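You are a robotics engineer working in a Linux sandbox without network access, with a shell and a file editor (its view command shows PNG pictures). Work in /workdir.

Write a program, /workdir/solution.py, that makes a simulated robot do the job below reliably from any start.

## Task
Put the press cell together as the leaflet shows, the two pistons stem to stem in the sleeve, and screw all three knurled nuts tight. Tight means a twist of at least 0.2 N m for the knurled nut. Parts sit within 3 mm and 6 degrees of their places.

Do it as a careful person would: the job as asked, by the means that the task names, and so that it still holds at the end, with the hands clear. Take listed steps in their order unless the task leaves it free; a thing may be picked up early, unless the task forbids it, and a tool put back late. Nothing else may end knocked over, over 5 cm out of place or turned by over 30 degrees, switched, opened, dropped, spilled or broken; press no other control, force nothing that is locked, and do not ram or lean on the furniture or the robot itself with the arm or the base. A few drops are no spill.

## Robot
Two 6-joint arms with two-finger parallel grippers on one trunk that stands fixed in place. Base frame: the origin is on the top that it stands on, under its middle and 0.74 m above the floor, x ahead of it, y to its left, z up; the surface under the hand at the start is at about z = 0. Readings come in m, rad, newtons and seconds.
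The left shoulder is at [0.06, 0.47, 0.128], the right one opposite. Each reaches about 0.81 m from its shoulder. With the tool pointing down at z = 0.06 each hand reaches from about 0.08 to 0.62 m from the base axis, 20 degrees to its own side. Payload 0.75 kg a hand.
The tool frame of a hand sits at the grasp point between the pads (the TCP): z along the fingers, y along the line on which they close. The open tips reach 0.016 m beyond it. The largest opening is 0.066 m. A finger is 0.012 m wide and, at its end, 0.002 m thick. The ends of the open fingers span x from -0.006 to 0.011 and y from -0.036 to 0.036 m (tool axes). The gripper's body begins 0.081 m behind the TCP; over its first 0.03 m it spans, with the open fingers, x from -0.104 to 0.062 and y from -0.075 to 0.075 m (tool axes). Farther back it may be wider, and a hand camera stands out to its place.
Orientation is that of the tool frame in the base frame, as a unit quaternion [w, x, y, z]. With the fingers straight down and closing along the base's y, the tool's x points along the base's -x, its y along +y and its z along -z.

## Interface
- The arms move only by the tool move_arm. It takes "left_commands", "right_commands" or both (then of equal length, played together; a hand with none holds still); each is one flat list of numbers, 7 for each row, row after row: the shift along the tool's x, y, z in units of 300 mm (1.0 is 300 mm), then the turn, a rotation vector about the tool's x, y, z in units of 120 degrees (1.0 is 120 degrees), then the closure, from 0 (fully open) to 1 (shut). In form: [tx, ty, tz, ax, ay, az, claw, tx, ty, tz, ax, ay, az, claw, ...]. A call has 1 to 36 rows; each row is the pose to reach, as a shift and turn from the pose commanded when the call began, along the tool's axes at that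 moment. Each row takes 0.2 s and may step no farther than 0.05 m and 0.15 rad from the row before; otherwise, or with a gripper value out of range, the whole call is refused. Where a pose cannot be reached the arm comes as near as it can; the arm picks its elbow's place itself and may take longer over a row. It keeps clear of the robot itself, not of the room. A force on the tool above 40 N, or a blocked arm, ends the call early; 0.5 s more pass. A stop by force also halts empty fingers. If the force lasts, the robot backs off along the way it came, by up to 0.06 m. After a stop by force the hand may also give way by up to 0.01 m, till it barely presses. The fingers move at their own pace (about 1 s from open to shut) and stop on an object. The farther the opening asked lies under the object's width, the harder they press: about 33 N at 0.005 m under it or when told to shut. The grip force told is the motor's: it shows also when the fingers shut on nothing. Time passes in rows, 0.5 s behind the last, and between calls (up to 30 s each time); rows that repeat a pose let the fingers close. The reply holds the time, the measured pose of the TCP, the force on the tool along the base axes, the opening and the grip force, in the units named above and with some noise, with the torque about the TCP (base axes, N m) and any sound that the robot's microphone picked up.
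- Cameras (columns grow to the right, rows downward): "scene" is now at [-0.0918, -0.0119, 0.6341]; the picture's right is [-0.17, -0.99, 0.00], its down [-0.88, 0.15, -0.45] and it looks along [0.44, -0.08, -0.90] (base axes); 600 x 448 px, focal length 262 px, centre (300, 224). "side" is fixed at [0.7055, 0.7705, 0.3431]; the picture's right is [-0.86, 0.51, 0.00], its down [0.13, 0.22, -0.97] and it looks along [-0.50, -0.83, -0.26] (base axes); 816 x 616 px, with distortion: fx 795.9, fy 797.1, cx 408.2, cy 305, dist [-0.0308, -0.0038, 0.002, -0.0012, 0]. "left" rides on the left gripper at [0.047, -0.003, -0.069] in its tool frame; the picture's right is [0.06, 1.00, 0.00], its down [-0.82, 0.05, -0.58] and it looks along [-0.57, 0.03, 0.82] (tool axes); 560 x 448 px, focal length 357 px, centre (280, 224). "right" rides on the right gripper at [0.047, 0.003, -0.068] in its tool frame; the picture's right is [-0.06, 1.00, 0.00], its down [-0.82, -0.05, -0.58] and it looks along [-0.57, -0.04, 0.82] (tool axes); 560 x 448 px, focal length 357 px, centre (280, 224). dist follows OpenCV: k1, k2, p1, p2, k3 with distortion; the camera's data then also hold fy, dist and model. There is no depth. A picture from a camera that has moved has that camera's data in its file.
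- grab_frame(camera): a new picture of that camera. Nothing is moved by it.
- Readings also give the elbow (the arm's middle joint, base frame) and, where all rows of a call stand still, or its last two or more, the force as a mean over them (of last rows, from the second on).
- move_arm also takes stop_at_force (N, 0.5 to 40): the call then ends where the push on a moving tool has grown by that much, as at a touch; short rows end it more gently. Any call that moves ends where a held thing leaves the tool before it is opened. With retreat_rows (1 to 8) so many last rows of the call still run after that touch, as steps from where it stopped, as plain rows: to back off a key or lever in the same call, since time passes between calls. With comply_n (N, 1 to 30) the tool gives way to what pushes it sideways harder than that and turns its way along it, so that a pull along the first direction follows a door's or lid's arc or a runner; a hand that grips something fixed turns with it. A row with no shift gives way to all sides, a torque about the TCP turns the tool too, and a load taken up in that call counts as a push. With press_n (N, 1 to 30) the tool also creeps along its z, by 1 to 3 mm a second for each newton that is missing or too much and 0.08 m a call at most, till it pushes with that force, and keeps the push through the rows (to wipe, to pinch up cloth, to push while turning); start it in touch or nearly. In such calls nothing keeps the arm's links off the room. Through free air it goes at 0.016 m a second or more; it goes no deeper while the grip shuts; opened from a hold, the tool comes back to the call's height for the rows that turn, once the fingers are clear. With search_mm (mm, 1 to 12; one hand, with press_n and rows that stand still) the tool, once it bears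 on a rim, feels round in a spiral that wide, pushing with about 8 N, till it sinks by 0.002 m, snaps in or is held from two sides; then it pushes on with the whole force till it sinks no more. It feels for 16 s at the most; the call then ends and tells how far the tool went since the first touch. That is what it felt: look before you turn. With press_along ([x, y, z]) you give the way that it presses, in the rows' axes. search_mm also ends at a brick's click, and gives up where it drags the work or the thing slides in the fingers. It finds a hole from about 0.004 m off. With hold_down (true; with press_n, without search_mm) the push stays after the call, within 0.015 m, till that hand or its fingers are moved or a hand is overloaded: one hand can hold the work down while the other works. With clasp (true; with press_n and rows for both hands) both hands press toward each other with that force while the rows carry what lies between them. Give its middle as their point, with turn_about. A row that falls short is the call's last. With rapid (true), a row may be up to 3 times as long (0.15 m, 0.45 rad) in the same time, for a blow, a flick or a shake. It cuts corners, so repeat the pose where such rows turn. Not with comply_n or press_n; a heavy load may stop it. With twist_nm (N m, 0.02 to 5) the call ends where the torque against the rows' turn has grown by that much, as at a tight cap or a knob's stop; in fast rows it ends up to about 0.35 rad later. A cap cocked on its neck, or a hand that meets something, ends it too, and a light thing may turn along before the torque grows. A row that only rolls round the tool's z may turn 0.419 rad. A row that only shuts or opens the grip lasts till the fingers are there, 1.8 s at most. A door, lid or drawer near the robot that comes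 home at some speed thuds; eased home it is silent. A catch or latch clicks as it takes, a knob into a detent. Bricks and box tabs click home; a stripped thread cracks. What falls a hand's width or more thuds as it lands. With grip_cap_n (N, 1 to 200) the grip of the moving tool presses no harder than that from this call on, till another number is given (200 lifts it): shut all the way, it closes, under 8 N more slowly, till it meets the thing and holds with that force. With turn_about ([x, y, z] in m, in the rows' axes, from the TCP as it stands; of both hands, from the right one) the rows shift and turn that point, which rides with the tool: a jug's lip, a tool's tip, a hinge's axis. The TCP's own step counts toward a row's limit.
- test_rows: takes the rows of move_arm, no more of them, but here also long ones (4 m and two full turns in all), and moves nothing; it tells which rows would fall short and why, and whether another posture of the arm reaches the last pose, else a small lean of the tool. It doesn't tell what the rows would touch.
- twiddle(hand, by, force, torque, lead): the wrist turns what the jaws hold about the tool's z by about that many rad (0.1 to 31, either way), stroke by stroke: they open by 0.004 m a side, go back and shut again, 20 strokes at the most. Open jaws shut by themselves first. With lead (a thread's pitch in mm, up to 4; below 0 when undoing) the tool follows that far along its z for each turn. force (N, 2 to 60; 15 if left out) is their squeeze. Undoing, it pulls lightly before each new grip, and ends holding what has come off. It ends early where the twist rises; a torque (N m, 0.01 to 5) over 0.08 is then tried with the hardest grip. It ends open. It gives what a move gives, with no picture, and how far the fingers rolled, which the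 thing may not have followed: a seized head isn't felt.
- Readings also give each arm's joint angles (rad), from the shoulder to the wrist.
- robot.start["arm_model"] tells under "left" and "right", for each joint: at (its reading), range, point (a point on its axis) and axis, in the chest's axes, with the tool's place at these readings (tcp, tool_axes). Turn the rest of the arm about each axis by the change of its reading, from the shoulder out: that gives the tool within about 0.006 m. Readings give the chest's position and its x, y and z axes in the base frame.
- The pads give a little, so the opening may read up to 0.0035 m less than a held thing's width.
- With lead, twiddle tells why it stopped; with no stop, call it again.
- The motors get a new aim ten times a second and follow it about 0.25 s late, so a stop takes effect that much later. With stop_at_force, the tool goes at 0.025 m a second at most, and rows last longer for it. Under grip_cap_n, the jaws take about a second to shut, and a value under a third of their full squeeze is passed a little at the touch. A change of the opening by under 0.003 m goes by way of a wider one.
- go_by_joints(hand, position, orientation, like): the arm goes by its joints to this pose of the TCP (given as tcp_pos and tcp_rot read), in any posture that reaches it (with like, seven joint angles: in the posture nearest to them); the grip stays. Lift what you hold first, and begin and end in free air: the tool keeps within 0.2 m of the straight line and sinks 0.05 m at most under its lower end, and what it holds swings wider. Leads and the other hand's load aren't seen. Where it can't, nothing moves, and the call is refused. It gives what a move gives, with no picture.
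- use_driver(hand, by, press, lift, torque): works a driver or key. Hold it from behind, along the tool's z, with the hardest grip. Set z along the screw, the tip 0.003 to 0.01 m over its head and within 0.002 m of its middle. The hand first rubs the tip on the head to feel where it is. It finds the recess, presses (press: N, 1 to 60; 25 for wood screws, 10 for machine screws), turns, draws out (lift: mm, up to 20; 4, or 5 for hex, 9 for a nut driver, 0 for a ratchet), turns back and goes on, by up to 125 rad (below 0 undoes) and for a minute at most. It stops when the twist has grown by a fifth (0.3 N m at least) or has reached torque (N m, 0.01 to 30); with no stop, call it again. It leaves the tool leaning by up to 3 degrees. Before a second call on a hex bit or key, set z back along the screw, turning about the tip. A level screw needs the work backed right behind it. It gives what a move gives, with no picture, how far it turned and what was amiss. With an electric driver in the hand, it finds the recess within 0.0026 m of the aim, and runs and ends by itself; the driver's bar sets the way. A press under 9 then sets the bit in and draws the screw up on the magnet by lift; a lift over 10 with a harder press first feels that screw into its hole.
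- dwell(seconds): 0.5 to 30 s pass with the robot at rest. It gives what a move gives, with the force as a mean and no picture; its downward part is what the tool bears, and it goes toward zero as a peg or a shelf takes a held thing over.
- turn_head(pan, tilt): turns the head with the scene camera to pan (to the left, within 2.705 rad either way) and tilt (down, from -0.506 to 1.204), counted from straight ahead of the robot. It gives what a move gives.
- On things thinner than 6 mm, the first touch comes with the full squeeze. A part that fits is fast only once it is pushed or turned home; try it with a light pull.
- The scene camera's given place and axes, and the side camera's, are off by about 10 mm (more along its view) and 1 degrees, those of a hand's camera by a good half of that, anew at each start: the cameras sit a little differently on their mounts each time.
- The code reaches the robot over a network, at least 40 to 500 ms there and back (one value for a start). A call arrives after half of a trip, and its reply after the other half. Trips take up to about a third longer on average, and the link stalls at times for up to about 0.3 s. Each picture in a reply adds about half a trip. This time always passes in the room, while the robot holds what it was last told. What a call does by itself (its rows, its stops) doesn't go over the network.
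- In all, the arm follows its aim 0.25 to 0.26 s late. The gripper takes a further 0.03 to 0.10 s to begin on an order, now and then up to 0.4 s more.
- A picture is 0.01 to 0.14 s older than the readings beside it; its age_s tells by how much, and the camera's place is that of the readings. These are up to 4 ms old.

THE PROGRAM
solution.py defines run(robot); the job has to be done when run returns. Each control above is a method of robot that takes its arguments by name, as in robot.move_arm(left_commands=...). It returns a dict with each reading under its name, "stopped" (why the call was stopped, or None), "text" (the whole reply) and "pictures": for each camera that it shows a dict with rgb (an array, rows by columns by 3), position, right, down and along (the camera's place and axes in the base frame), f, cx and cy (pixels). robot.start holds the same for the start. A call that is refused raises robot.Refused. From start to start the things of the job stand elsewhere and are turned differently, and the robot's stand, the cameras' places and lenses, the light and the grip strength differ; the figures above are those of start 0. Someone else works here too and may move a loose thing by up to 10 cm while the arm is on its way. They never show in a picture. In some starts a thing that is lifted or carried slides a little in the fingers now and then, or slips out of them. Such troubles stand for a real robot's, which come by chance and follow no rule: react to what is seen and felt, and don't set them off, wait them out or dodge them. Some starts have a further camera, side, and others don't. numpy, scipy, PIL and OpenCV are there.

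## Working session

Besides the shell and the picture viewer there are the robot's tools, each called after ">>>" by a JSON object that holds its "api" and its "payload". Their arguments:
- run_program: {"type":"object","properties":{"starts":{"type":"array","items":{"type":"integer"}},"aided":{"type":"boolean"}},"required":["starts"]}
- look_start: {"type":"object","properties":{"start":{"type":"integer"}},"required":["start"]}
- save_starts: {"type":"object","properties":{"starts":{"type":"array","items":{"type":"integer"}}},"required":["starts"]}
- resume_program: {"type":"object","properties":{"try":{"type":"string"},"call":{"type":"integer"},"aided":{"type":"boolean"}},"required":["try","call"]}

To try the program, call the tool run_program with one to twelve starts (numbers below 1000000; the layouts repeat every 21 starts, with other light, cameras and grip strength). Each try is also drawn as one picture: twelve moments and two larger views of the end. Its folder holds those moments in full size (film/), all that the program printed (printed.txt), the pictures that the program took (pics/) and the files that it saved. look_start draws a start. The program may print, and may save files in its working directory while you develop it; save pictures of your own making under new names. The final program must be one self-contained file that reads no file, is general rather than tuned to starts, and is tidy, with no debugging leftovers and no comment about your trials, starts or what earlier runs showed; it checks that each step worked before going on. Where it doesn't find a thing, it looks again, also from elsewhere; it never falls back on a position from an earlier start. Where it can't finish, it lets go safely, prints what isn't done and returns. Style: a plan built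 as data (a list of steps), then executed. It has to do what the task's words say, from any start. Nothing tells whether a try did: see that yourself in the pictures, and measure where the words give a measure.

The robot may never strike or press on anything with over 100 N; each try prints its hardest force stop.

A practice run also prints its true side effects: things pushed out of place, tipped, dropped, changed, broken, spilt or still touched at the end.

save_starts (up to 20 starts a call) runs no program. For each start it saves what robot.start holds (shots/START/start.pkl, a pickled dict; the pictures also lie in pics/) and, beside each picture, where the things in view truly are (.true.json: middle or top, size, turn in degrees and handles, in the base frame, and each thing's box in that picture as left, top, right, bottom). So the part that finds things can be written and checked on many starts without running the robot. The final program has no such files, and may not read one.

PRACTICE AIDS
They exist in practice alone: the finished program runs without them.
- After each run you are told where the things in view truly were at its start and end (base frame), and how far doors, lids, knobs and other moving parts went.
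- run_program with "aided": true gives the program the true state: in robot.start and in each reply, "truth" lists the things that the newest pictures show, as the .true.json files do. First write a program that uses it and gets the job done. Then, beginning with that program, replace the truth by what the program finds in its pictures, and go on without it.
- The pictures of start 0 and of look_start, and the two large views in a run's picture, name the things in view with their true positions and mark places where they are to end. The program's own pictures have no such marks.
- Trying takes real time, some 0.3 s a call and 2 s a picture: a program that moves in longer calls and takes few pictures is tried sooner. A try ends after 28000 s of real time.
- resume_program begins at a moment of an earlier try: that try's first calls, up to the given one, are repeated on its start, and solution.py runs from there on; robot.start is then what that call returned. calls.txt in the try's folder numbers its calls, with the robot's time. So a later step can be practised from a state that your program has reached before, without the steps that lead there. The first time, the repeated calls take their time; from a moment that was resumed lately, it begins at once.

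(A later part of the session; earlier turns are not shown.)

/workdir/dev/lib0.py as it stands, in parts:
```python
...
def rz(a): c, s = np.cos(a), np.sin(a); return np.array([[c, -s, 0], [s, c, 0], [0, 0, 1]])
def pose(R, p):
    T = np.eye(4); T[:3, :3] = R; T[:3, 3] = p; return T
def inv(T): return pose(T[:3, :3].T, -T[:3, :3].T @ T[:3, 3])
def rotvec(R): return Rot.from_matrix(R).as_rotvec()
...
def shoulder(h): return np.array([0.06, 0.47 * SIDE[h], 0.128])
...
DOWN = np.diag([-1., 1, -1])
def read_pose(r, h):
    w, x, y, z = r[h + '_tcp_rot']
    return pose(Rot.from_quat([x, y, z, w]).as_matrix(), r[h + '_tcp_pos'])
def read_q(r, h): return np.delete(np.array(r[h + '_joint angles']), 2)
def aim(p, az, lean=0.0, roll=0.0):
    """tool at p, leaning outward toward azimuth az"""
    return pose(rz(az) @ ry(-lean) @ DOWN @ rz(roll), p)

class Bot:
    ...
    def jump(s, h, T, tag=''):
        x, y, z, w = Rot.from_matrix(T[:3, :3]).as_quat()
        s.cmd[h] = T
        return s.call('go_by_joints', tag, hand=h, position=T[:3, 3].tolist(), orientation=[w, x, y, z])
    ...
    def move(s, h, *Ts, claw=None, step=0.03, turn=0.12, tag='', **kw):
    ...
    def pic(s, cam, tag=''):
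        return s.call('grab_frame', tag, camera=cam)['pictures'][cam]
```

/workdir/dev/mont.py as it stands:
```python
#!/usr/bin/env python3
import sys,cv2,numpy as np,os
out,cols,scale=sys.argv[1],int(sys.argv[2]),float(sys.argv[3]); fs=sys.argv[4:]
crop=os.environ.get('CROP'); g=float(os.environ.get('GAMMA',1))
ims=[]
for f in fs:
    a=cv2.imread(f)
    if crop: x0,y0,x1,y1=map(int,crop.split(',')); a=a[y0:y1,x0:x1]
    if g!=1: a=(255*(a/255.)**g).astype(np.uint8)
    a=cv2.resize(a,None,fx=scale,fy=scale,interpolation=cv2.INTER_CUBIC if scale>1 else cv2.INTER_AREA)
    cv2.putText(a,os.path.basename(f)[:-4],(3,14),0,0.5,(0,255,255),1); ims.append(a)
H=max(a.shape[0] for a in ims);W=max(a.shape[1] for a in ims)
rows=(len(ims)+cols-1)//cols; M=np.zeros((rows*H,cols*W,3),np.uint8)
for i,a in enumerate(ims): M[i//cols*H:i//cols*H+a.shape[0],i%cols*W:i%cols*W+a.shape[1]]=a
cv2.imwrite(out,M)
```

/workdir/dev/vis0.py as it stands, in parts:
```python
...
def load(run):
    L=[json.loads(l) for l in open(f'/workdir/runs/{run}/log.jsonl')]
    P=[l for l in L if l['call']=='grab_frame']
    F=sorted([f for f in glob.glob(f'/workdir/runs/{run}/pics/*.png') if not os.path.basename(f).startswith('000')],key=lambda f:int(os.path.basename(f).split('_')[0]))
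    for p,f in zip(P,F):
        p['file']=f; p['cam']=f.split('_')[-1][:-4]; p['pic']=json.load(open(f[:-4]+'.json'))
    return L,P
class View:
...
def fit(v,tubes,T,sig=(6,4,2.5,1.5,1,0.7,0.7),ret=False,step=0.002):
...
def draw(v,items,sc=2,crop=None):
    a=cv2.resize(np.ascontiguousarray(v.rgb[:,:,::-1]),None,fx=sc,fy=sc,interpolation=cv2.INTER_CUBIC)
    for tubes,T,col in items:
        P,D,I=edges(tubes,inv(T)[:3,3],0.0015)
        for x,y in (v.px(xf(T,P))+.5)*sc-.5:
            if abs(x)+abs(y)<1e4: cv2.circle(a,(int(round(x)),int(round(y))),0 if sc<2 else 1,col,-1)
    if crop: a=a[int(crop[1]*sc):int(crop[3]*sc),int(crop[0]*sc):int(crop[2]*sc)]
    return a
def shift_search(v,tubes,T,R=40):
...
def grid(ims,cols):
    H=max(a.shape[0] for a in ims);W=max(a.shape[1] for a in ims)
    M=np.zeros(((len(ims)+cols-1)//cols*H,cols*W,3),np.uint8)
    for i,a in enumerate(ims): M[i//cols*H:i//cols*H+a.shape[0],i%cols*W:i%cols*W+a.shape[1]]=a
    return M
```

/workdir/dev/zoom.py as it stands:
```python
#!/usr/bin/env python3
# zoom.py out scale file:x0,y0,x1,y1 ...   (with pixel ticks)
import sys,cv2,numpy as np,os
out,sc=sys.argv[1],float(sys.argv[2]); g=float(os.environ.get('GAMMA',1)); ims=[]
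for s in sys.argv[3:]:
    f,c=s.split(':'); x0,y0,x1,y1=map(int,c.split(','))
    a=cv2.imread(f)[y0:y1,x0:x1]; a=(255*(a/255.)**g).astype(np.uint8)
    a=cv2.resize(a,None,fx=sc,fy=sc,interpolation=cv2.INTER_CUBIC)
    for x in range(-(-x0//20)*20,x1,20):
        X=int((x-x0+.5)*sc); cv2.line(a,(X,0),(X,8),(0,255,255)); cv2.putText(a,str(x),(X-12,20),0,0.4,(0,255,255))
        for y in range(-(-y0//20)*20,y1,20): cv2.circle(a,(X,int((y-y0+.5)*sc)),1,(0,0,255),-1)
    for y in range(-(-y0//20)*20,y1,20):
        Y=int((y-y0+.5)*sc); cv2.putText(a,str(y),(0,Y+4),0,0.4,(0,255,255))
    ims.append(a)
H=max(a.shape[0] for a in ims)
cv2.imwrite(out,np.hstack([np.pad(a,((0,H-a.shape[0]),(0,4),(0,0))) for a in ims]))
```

View /workdir/v/a.png

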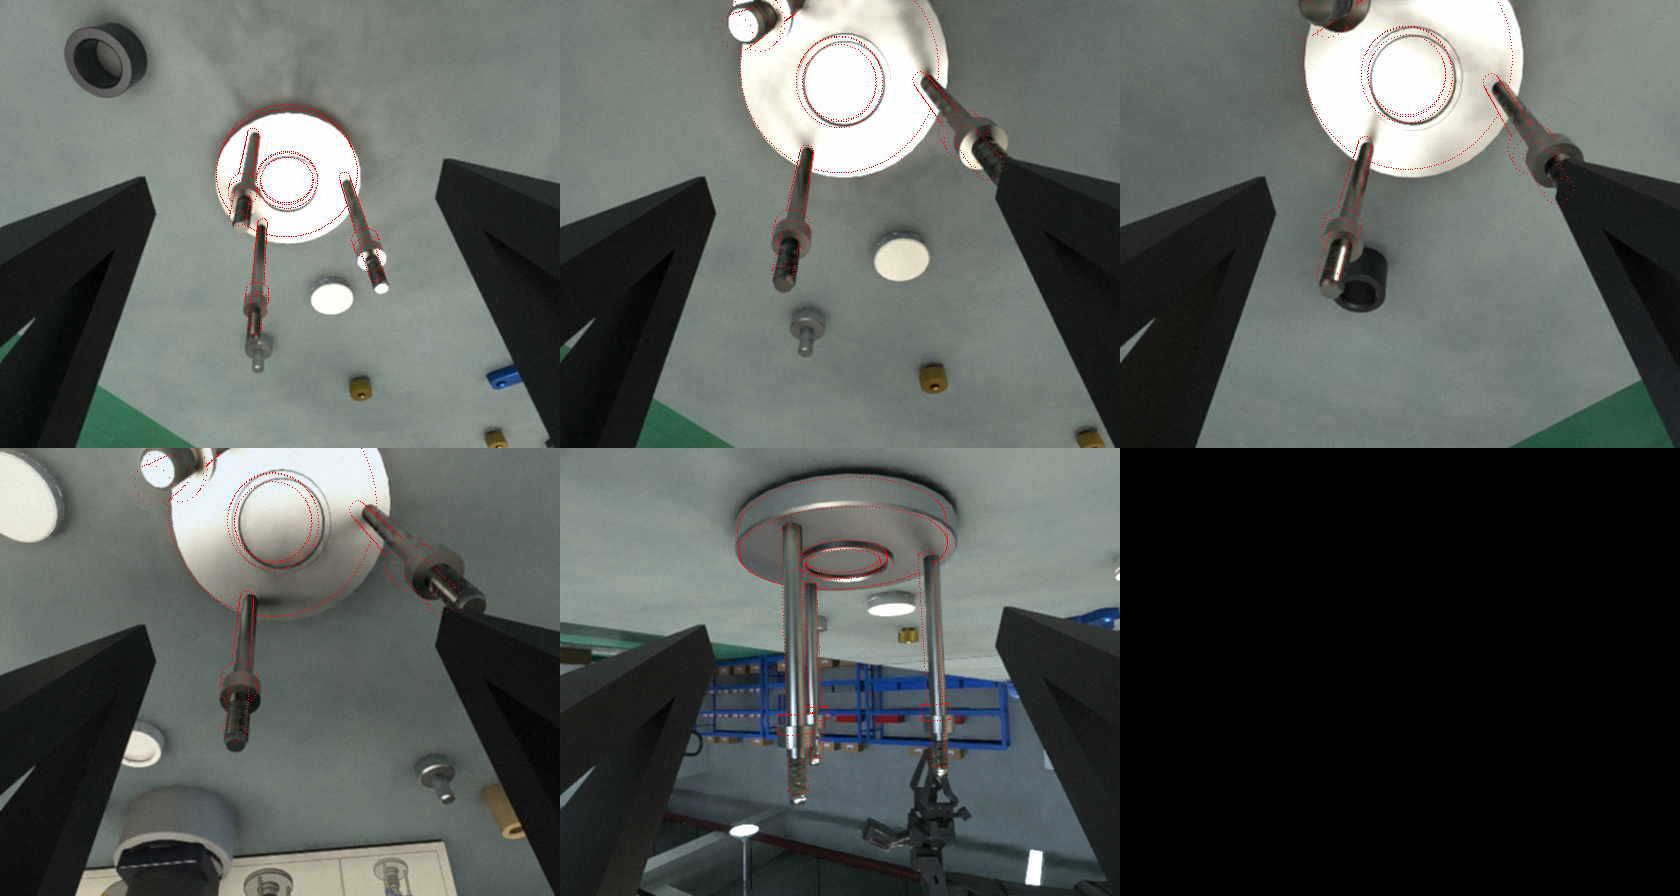

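```bash
cd /workdir/dev; cat >> vis0.py <<'EOF'
def finger_mask(v):
    g=cv2.GaussianBlur(v.rgb.max(2),(0,0),1.5)<62
    n,lab=cv2.connectedComponents(cv2.morphologyEx(g.astype(np.uint8),cv2.MORPH_OPEN,np.ones((15,15))))
    m=np.isin(lab,[l for l in np.unique(lab[-1]) if l>0])
    return cv2.dilate(m.astype(np.uint8),np.ones((15,15)))>0
def shape_fit(views,Ts,make,x,free,iters=8,sig=(2,1.2,0.8)):
    x=dict(x)
    for it in range(iters):
        tb=make(**x); dT=[(make(**{**x,k:x[k]+1e-3})-tb)/1e-3 for k in free]; H=0;b=0;rs=[]
        for i,v in enumerate(views):
            Ts[i],o=fit(v,tb,Ts[i],sig=(4,2.5,2.5) if it<iters//3 else sig,ret=True,step=0.001)
            k=o['I']//10; j=o['I']%10; rad=o['P'][:,:2]-tb[k,:2]; rad/=np.linalg.norm(rad,axis=1,keepdims=True); S=[]
            for d in dT:
                dr=np.where((j==2)|(j==3),d[k,2],d[k,3]); dz=np.where((j==0)|(j==2),d[k,4],d[k,5])
                S.append((np.c_[d[k,:2]+rad*dr[:,None],dz]@Ts[i][:3,:3].T*o['G']).sum(1))
            S=np.array(S).T; w=o['wt'][:,None]; S=S-o['J']@np.linalg.solve(o['H'],o['J'].T@(S*w))
            H=H+S.T@(S*w); b=b+S.T@(o['wt']*o['r']); rs.append(np.sqrt((o['wt']*o['r']**2).sum()/o['wt'].sum()))
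        d=np.linalg.solve(H+np.eye(len(free))*1,b)
        for k,e in zip(free,d): x[k]+=e*1.3
    print({k:round(float(v),2) for k,v in x.items()},np.round(rs,2))
    return x
def base2(R=45,zd=12,zr=15,ri=20.5,ro=24,zc0=96,zc1=104,rc=8,rp=4,rt=4,zt=125,rd=55):
    t=[(0,0,0,rd,0,zd),(0,0,ri,ro,zd,zr)]
    for k in range(3):
        x,y=R*np.cos(np.pi/2+k*2*np.pi/3),R*np.sin(np.pi/2+k*2*np.pi/3)
        t+=[(x,y,0,rp,zd,zc0),(x,y,0,rc,zc0,zc1),(x,y,0,rt,zc1,zt)]
    return np.array(t)/1000
EOF
cat > t1.py <<'EOF'
from vis0 import *
np.set_printoptions(suppress=True,linewidth=200)
L,P=load('005_start0'); ims=[]
B=pose(rz(np.radians(60)),[0.256,-0.127,0]); x=dict(R=45,zd=12,zr=15,ri=20.5,ro=24,zc0=96,zc1=104,rc=8,rp=4,rt=4,zt=125)
P=[p for p in P if p['cam']=='right']; V=[View(p) for p in P]; m=finger_mask(V[0]); Ts=[]
for v in V:
    v.mask=m; T=shift_search(v,base2(**x),inv(v.T)@B); Ts.append(fit(v,base2(**x),T))
x=shape_fit(V,Ts,base2,x,list(x),12)
for p,v,T in zip(P,V,Ts):
    E=inv(read_pose(p,'right'))@B@inv(T)@inv(v.T)@read_pose(p,'right')
    print(read_q(p,'right').round(2),(E[:3,3]*1000).round(1),np.degrees(rotvec(E[:3,:3])).round(2))
cv2.imwrite('../v/a.png',grid([draw(V[i],[(base2(**x),Ts[i],(0,0,255))],2,(150,0,450,430)) for i in (2,3,11)],3))
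EOF
python3 t1.py
```

```text
{'R': 44.72, 'zd': 12.31, 'zr': 12.05, 'ri': 21.33, 'ro': 24.33, 'zc0': 94.01, 'zc1': 102.07, 'rc': 7.59, 'rp': 3.86, 'rt': 3.86, 'zt': 122.92} [0.46 0.44 0.46 0.38 0.38 0.4  0.4  0.38 0.43 0.41 0.44 0.43 0.47]
[ 1.05 -0.14  1.84  0.    1.46  0.  ] [-0.8 -3.8 10. ] [-0.04 -0.04 -1.93]
[ 1.05 -0.15  2.    0.    1.33  0.  ] [-0.7 -3.6 10.4] [-0.06  0.02 -1.88]
[ 1.05  0.01  1.8   0.    1.34 -0.  ] [-1.1 -3.1 10. ] [-0.08  0.04 -1.87]
[ 1.05  0.14  1.64  0.    1.37 -0.  ] [-2.1 -3.1  9.7] [-0.14  0.14 -1.92]
[ 1.05  0.49  1.2  -0.    1.96 -0.  ] [-1.3 -2.8 10.9] [ 0.08  0.06 -1.88]
[1.05 0.18 1.62 0.   1.39 1.  ] [-2.  -3.2  9.8] [-0.55  0.48 -1.77]
[1.05 0.18 1.62 0.   1.38 1.99] [-2.7 -4.1  9.9] [-0.55  1.16 -1.78]
[1.05 0.17 1.62 0.   1.38 0.01] [-2.3 -2.9  9.9] [-0.1   0.11 -1.9 ]
[ 1.05  0.17  1.62  0.    1.38 -0.99] [-2.5 -2.4  9.8] [ 0.51  0.27 -1.87]
[ 1.05  0.17  1.62  0.    1.38 -2.  ] [-3.4 -2.8  9.8] [ 0.64  0.88 -1.84]
[ 1.05 -0.15  2.    0.    1.32 -0.01] [-0.7 -3.4 10.6] [-0.06  0.03 -1.99]
[ 1.05 -0.4   2.52  0.    0.56 -0.01] [-1.  -2.9  9.1] [-0.15  0.13 -1.56]
[ 1.05 -0.45  2.83 -0.   -0.14  0.  ] [-2.  -2.7  8.3] [-0.3  -0.09 -1.69]
```

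View /workdir/v/a.png

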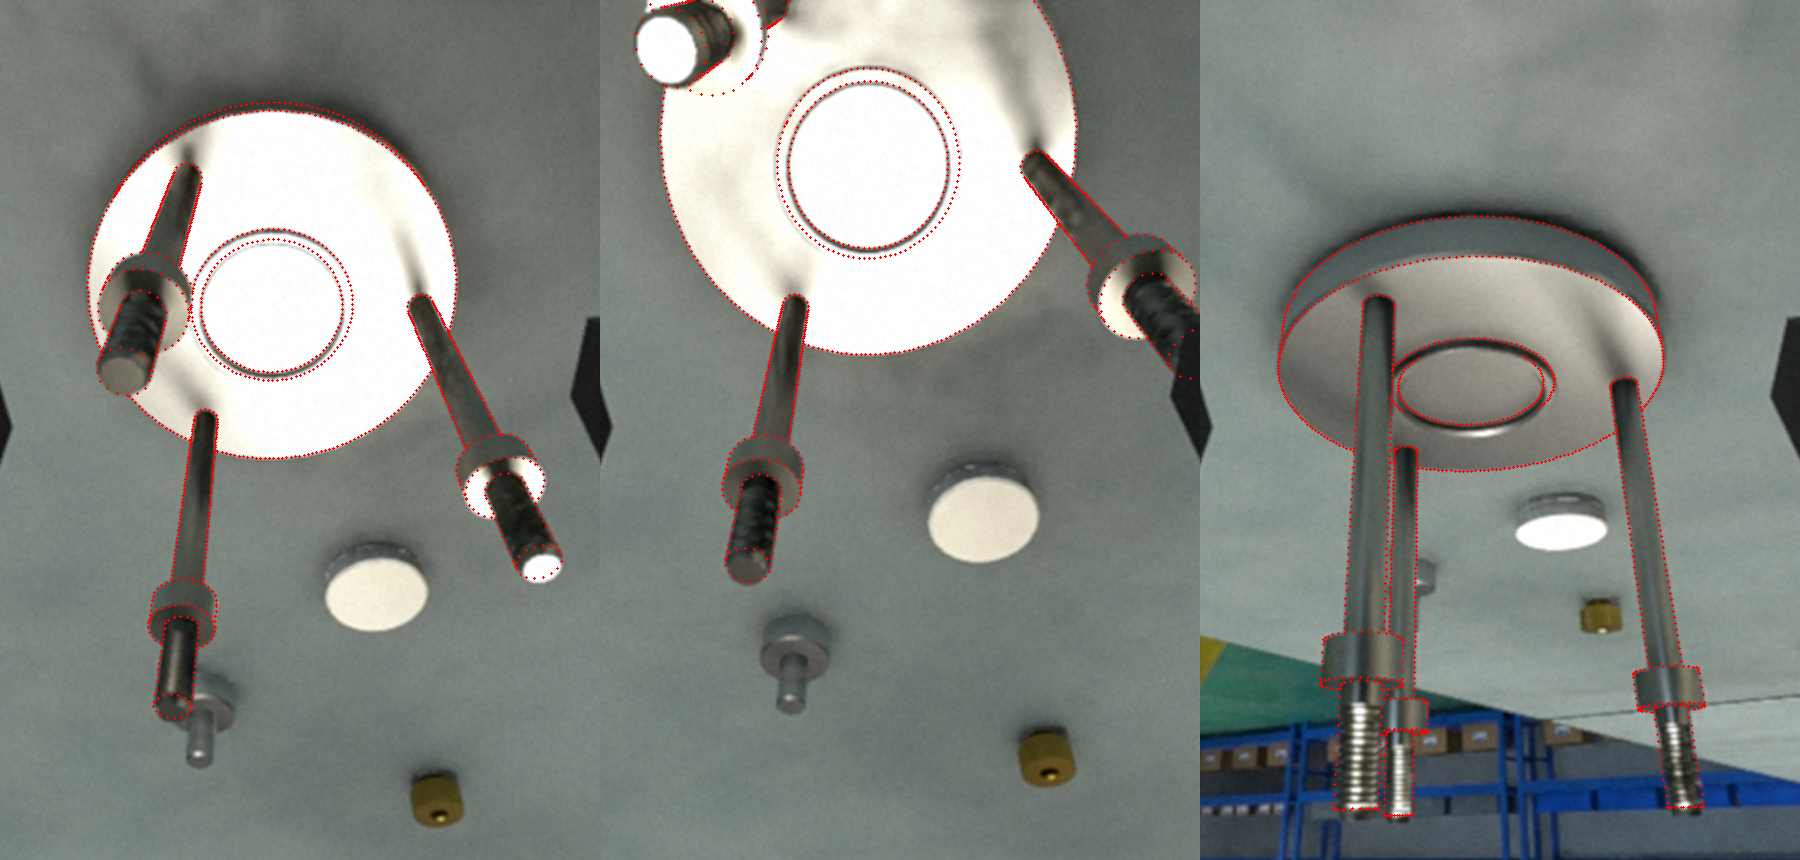

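```bash
cd /workdir/dev; cat > e2.py <<'EOF'
def run(robot):
    b = Bot(robot)
    c = robot.start['pictures']['side']; r, d, a = [np.array(c[k]) for k in ('right', 'down', 'along')]
    u, _, v = np.linalg.svd(np.array([r, d, a]).T); r, d, a = (u @ v).T
    b.jump('left', aim([0.45, 0.35, 0.25], 0))
    b.jump('right', aim([0.30, -0.35, 0.25], 0.4))
    m = np.array(c['position']) + 0.36 * a
    for x, z, off in ((a, d, 0.08), (r, d, 0.08), (r, d, 0.0), (-a, d, 0.0), (-a, d, 0.08), (r, d, 0.08), (a, d, 0.08), (d, -a, 0.0)):
        T = pose(np.array([x, np.cross(z, x), z]).T, m + z * off + [0, 0, 0.006])
        b.move('left', T, T, T, claw=0.7); b.pic('side')
    b.move('left', aim([0.35, 0.3, 0.2], -0.5), claw=0)
    for h, name, p, top in (('left', 'nut', (0.325, 0.15), 0.018), ('left', 'plate', (0.147, 0.224), 0.04), ('left', 'piston', (0.385, 0.025), 0.036), ('left', 'cup', (0.11, 0.005), 0.012),
                            ('right', 'jacket', (0.304, -0.26), 0.03), ('right', 'sleeve', (-0.005, -0.292), 0.04), ('right', 'piston', (0.042, -0.23), 0.036)):
        if name == 'jacket': b.move('left', aim([0.3, 0.3, 0.2], -0.5))
        p = np.array([*p, 0]); w = p - shoulder(h); az = np.arctan2(w[1], w[0])
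        b.move(h, aim(p + [0, 0, 0.2], az - (0.9 if name == 'cup' else 0) * -1))
        views = [(0.06, 0, 0), (0.02, 0, 0), (0.0, 0.5, 0), (0.025, -0.5, 0)]
        if name == 'cup': views = [(0.06, 0, 1.2), (0.02, 0, 1.2), (0.02, -0.5, 1.2)]
        if name == 'jacket': views = [(0.06, 0, -0.8), (0.02, 0, -0.8), (0.0, 0.5, -0.8), (0.025, -0.5, -0.8)]
        if name == 'sleeve' or (name == 'piston' and h == 'right'): views = [(0.06, 0, 0), (0.02, 0, 0), (0.0, 0, 0)]
        if name == 'piston' and h == 'left': views = [(0.06, 0, 0.5), (0.02, 0, 0.5), (0.0, 0.5, 0.5), (0.0, 0.8, 0.5)]
        for dz, lean, yaw in views:
            T = aim(p + [0, 0, top + dz + 0.012], az + yaw, lean)
            b.move(h, T, T); b.pic(h, name)
        b.move(h, aim(p + [0, 0, 0.2], az + yaw))
EOF
cat lib0.py e2.py > ../solution.py
```

```text
(no output)
```

>>> {"api": "run_program", "payload": {"starts": [0], "aided": true}}

```text
start 0: the program ran to its end; ended at 108 s after 84 calls; force stops 0; side effects: none; picture: runs/006_start0/film.png
truly, at the start (base frame, m): press cell base middle [0.256, -0.127, 0.062], turned 60.0 degrees; insulating cup middle [0.11, 0.005, 0.006], turned 88.0 degrees; cell piston middle [0.042, -0.23, 0.018], turned 99.0 degrees; pellet sleeve middle [-0.005, -0.292, 0.02], turned -13.0 degrees; steel jacket middle [0.304, -0.26, 0.015], turned -162.0 degrees; cell piston middle [0.385, 0.025, 0.018], turned 40.0 degrees; insulating cup middle [0.284, 0.0, 0.006], turned 117.0 degrees; three-armed top plate middle [0.147, 0.224, 0.006], turned -88.0 degrees; knurled nut middle [0.325, 0.15, 0.009], turned 78.0 degrees; knurled nut middle [0.04, 0.075, 0.009], turned 115.0 degrees; knurled nut middle [0.22, 0.363,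 0.009], turned -88.0 degrees
truly, at the end (base frame, m): press cell base middle [0.256, -0.127, 0.062], turned 60.0 degrees; insulating cup middle [0.11, 0.005, 0.006], turned 88.0 degrees; cell piston middle [0.042, -0.23, 0.018], turned 99.0 degrees; pellet sleeve middle [-0.005, -0.292, 0.02], turned -13.0 degrees; steel jacket middle [0.304, -0.26, 0.015], turned -162.0 degrees; cell piston middle [0.385, 0.025, 0.018], turned 40.0 degrees; insulating cup middle [0.284, 0.0, 0.006], turned 117.0 degrees; three-armed top plate middle [0.147, 0.224, 0.006], turned -88.0 degrees; knurled nut middle [0.325, 0.15, 0.009], turned 78.0 degrees; knurled nut middle [0.04, 0.075, 0.009], turned 115.0 degrees; knurled nut middle [0.22, 0.363, 0.009], turned -88.0 degrees; leaflet middle [-0.17, -0.043, 0.133], turned 89.0 degrees
```

```bash
cd /workdir/runs/006_start0/pics; ls *.png | tr '\n' ' '; F=($(ls *_side.png)); GAMMA=0.55 /workdir/dev/zoom.py /workdir/v/a.png 2 ${F[2]}:150,20,570,530 ${F[5]}:200,20,620,530; CROP=130,60,430,330 /workdir/dev/mont.py /workdir/v/b.png 7 0.92 $(ls *_left.png *_right.png | grep -v ^000)
```

```text
000_left.png 000_right.png 000_scene.png 000_side.png 005_side.png 007_side.png 010_side.png 012_side.png 015_side.png 017_side.png 020_side.png 022_side.png 027_left.png 029_left.png 032_left.png 034_left.png 039_left.png 041_left.png 043_left.png 046_left.png 051_left.png 053_left.png 055_left.png 057_left.png 062_left.png 065_left.png 067_left.png 073_right.png 075_right.png 078_right.png 080_right.png 085_right.png 087_right.png 089_right.png 094_right.png 096_right.png 098_right.png 
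```

View /workdir/v/a.png

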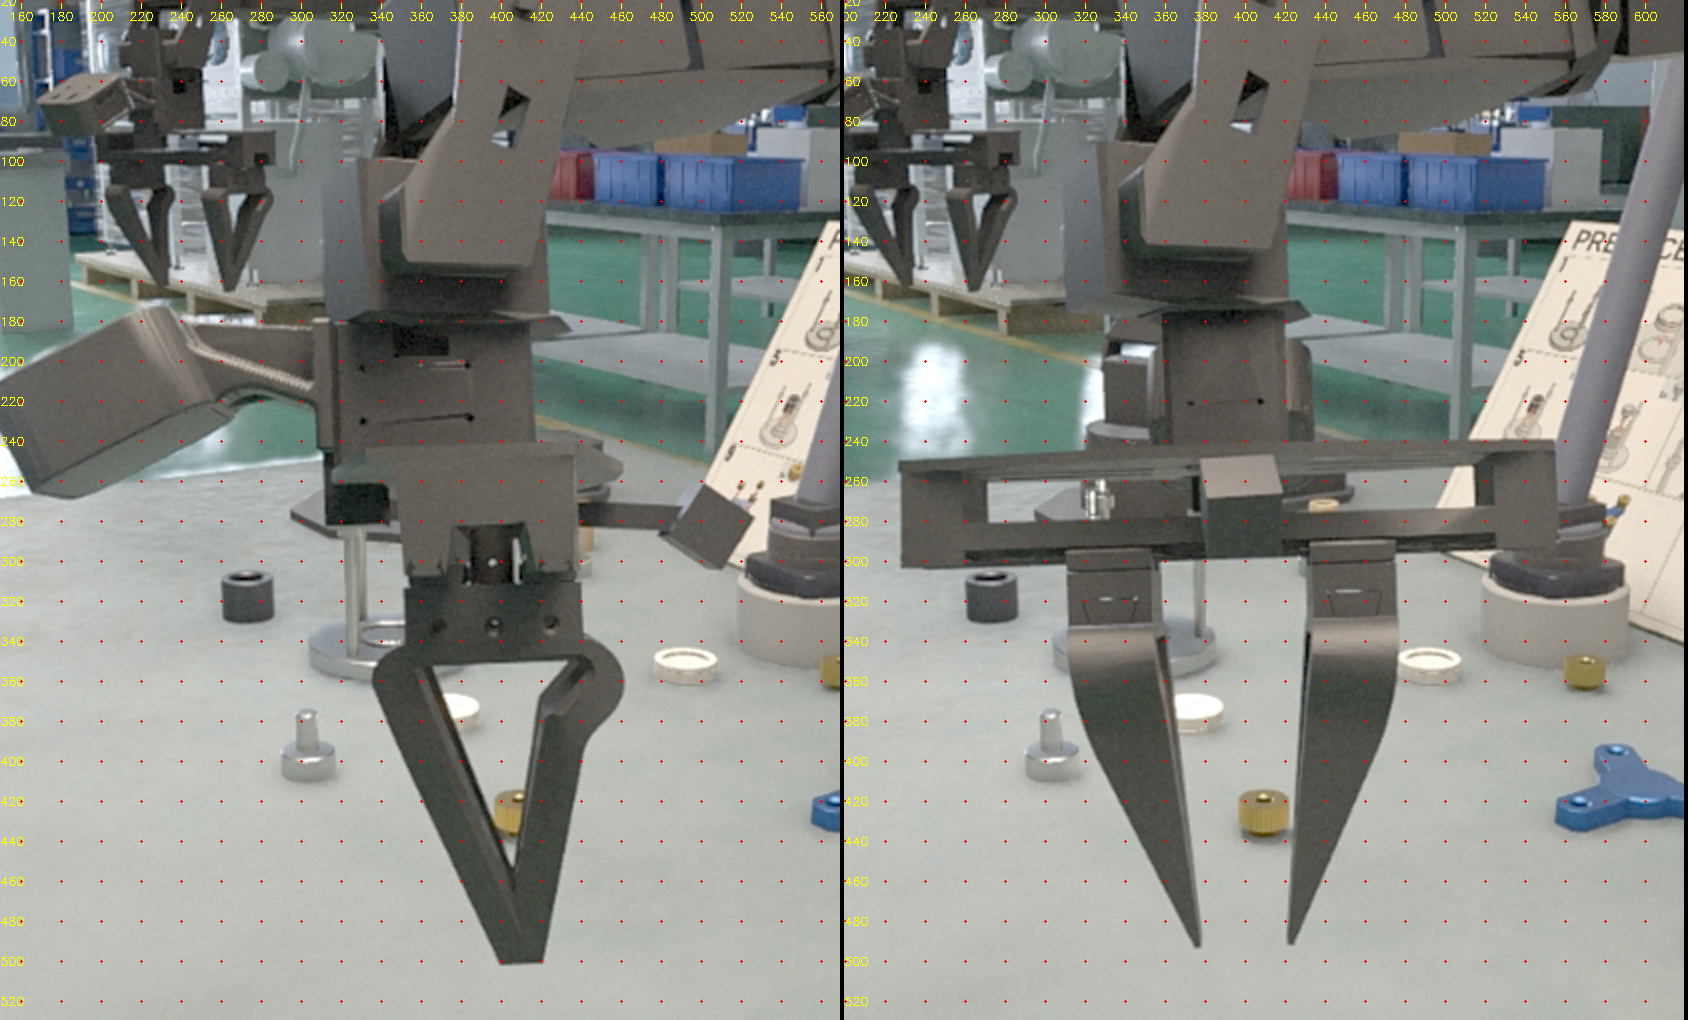

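View /workdir/v/b.png

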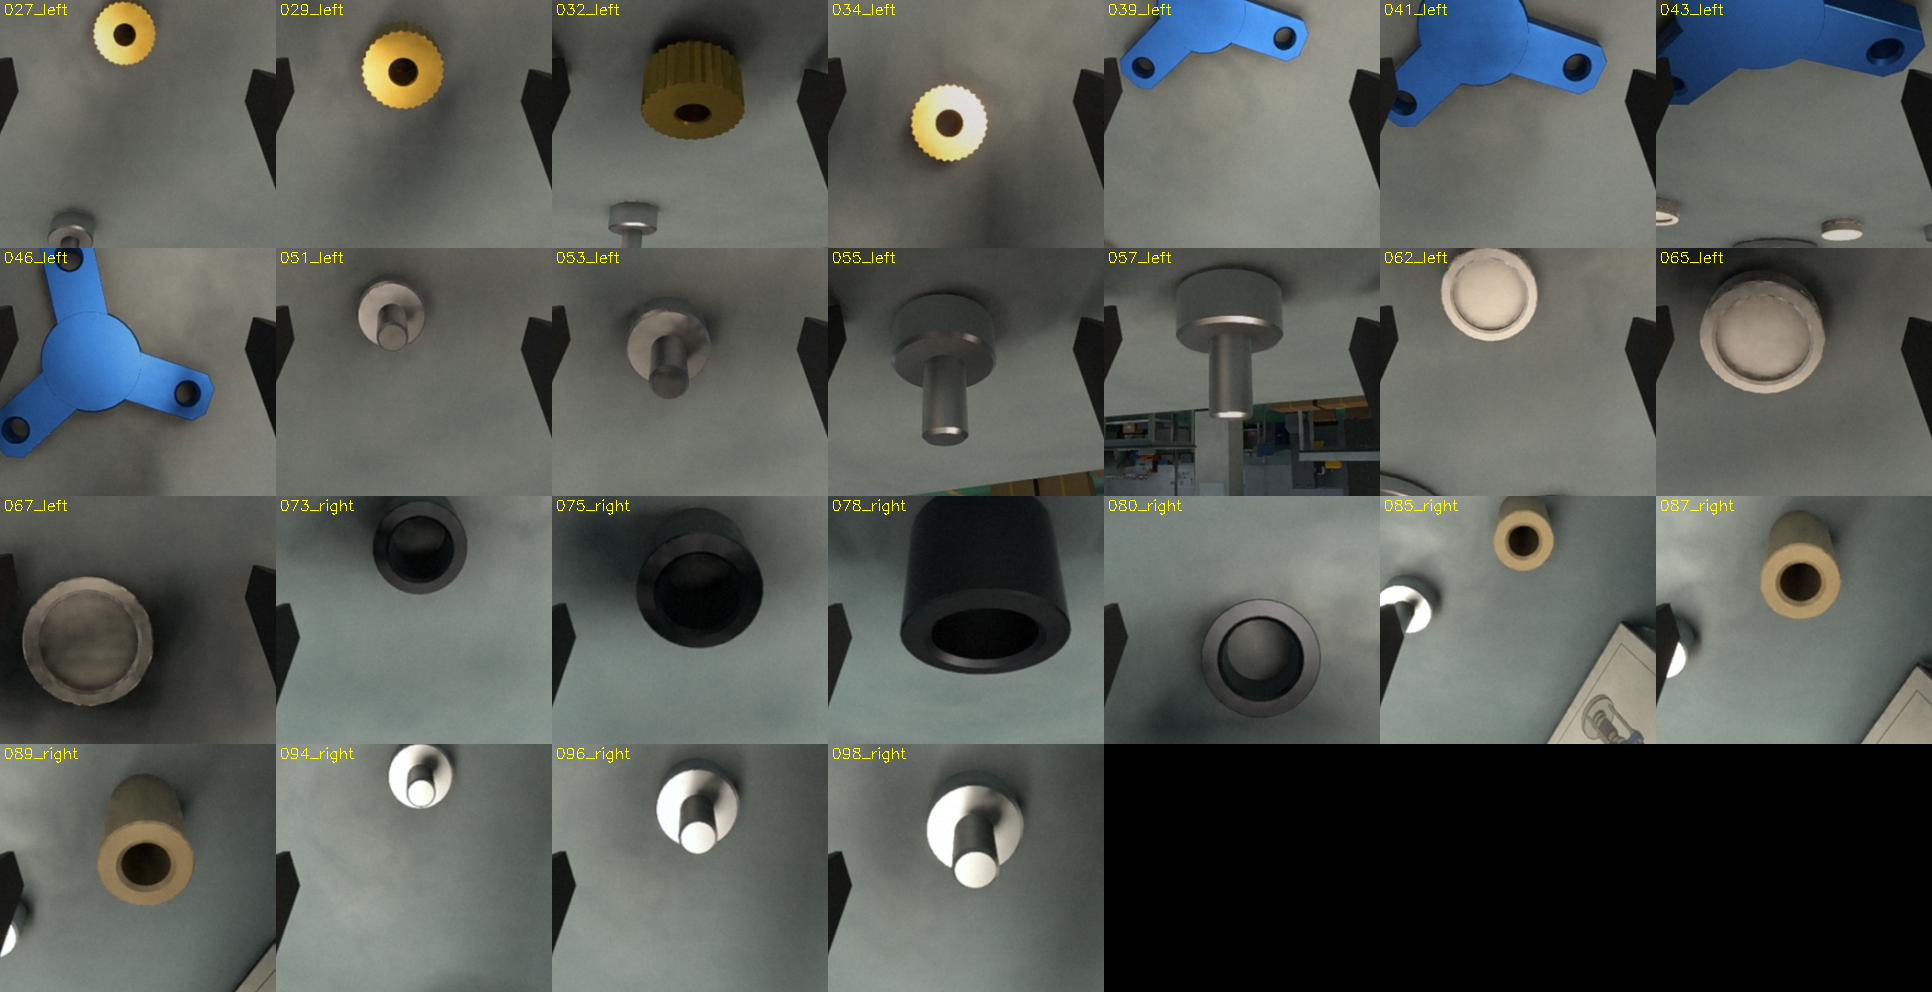

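```bash
cd /workdir
cd dev; cat > t2.py <<'EOF'
import cv2,numpy as np
out=[]
for h in ('left','right'):
    acc=np.zeros((448,560),np.float32)
    for s in range(40):
        a=cv2.imread(f'../shots/{s}/pics/000_{h}.png'); g=cv2.GaussianBlur(a.max(2),(0,0),1)
        acc+=cv2.morphologyEx((g<65).astype(np.uint8),cv2.MORPH_GRADIENT,np.ones((2,2)))
    out.append(np.clip(acc*60,0,255))
row=[cv2.imread(f'../runs/005_start0/pics/{n:03d}_left.png') for n in (23,27,32)]
row=[(255*(a/255.)**0.6) for a in row]
out.append(out[0]*0)
cv2.imwrite('../v/a.png',np.vstack([np.hstack(out)[...,None].repeat(3,2),np.hstack(row)]))
EOF
python3 t2.py
```

```text
[ WARN:0@1.045] global loadsave.cpp:1063 imwrite_ Unsupported depth image for selected encoder is fallbacked to CV_8U.
```

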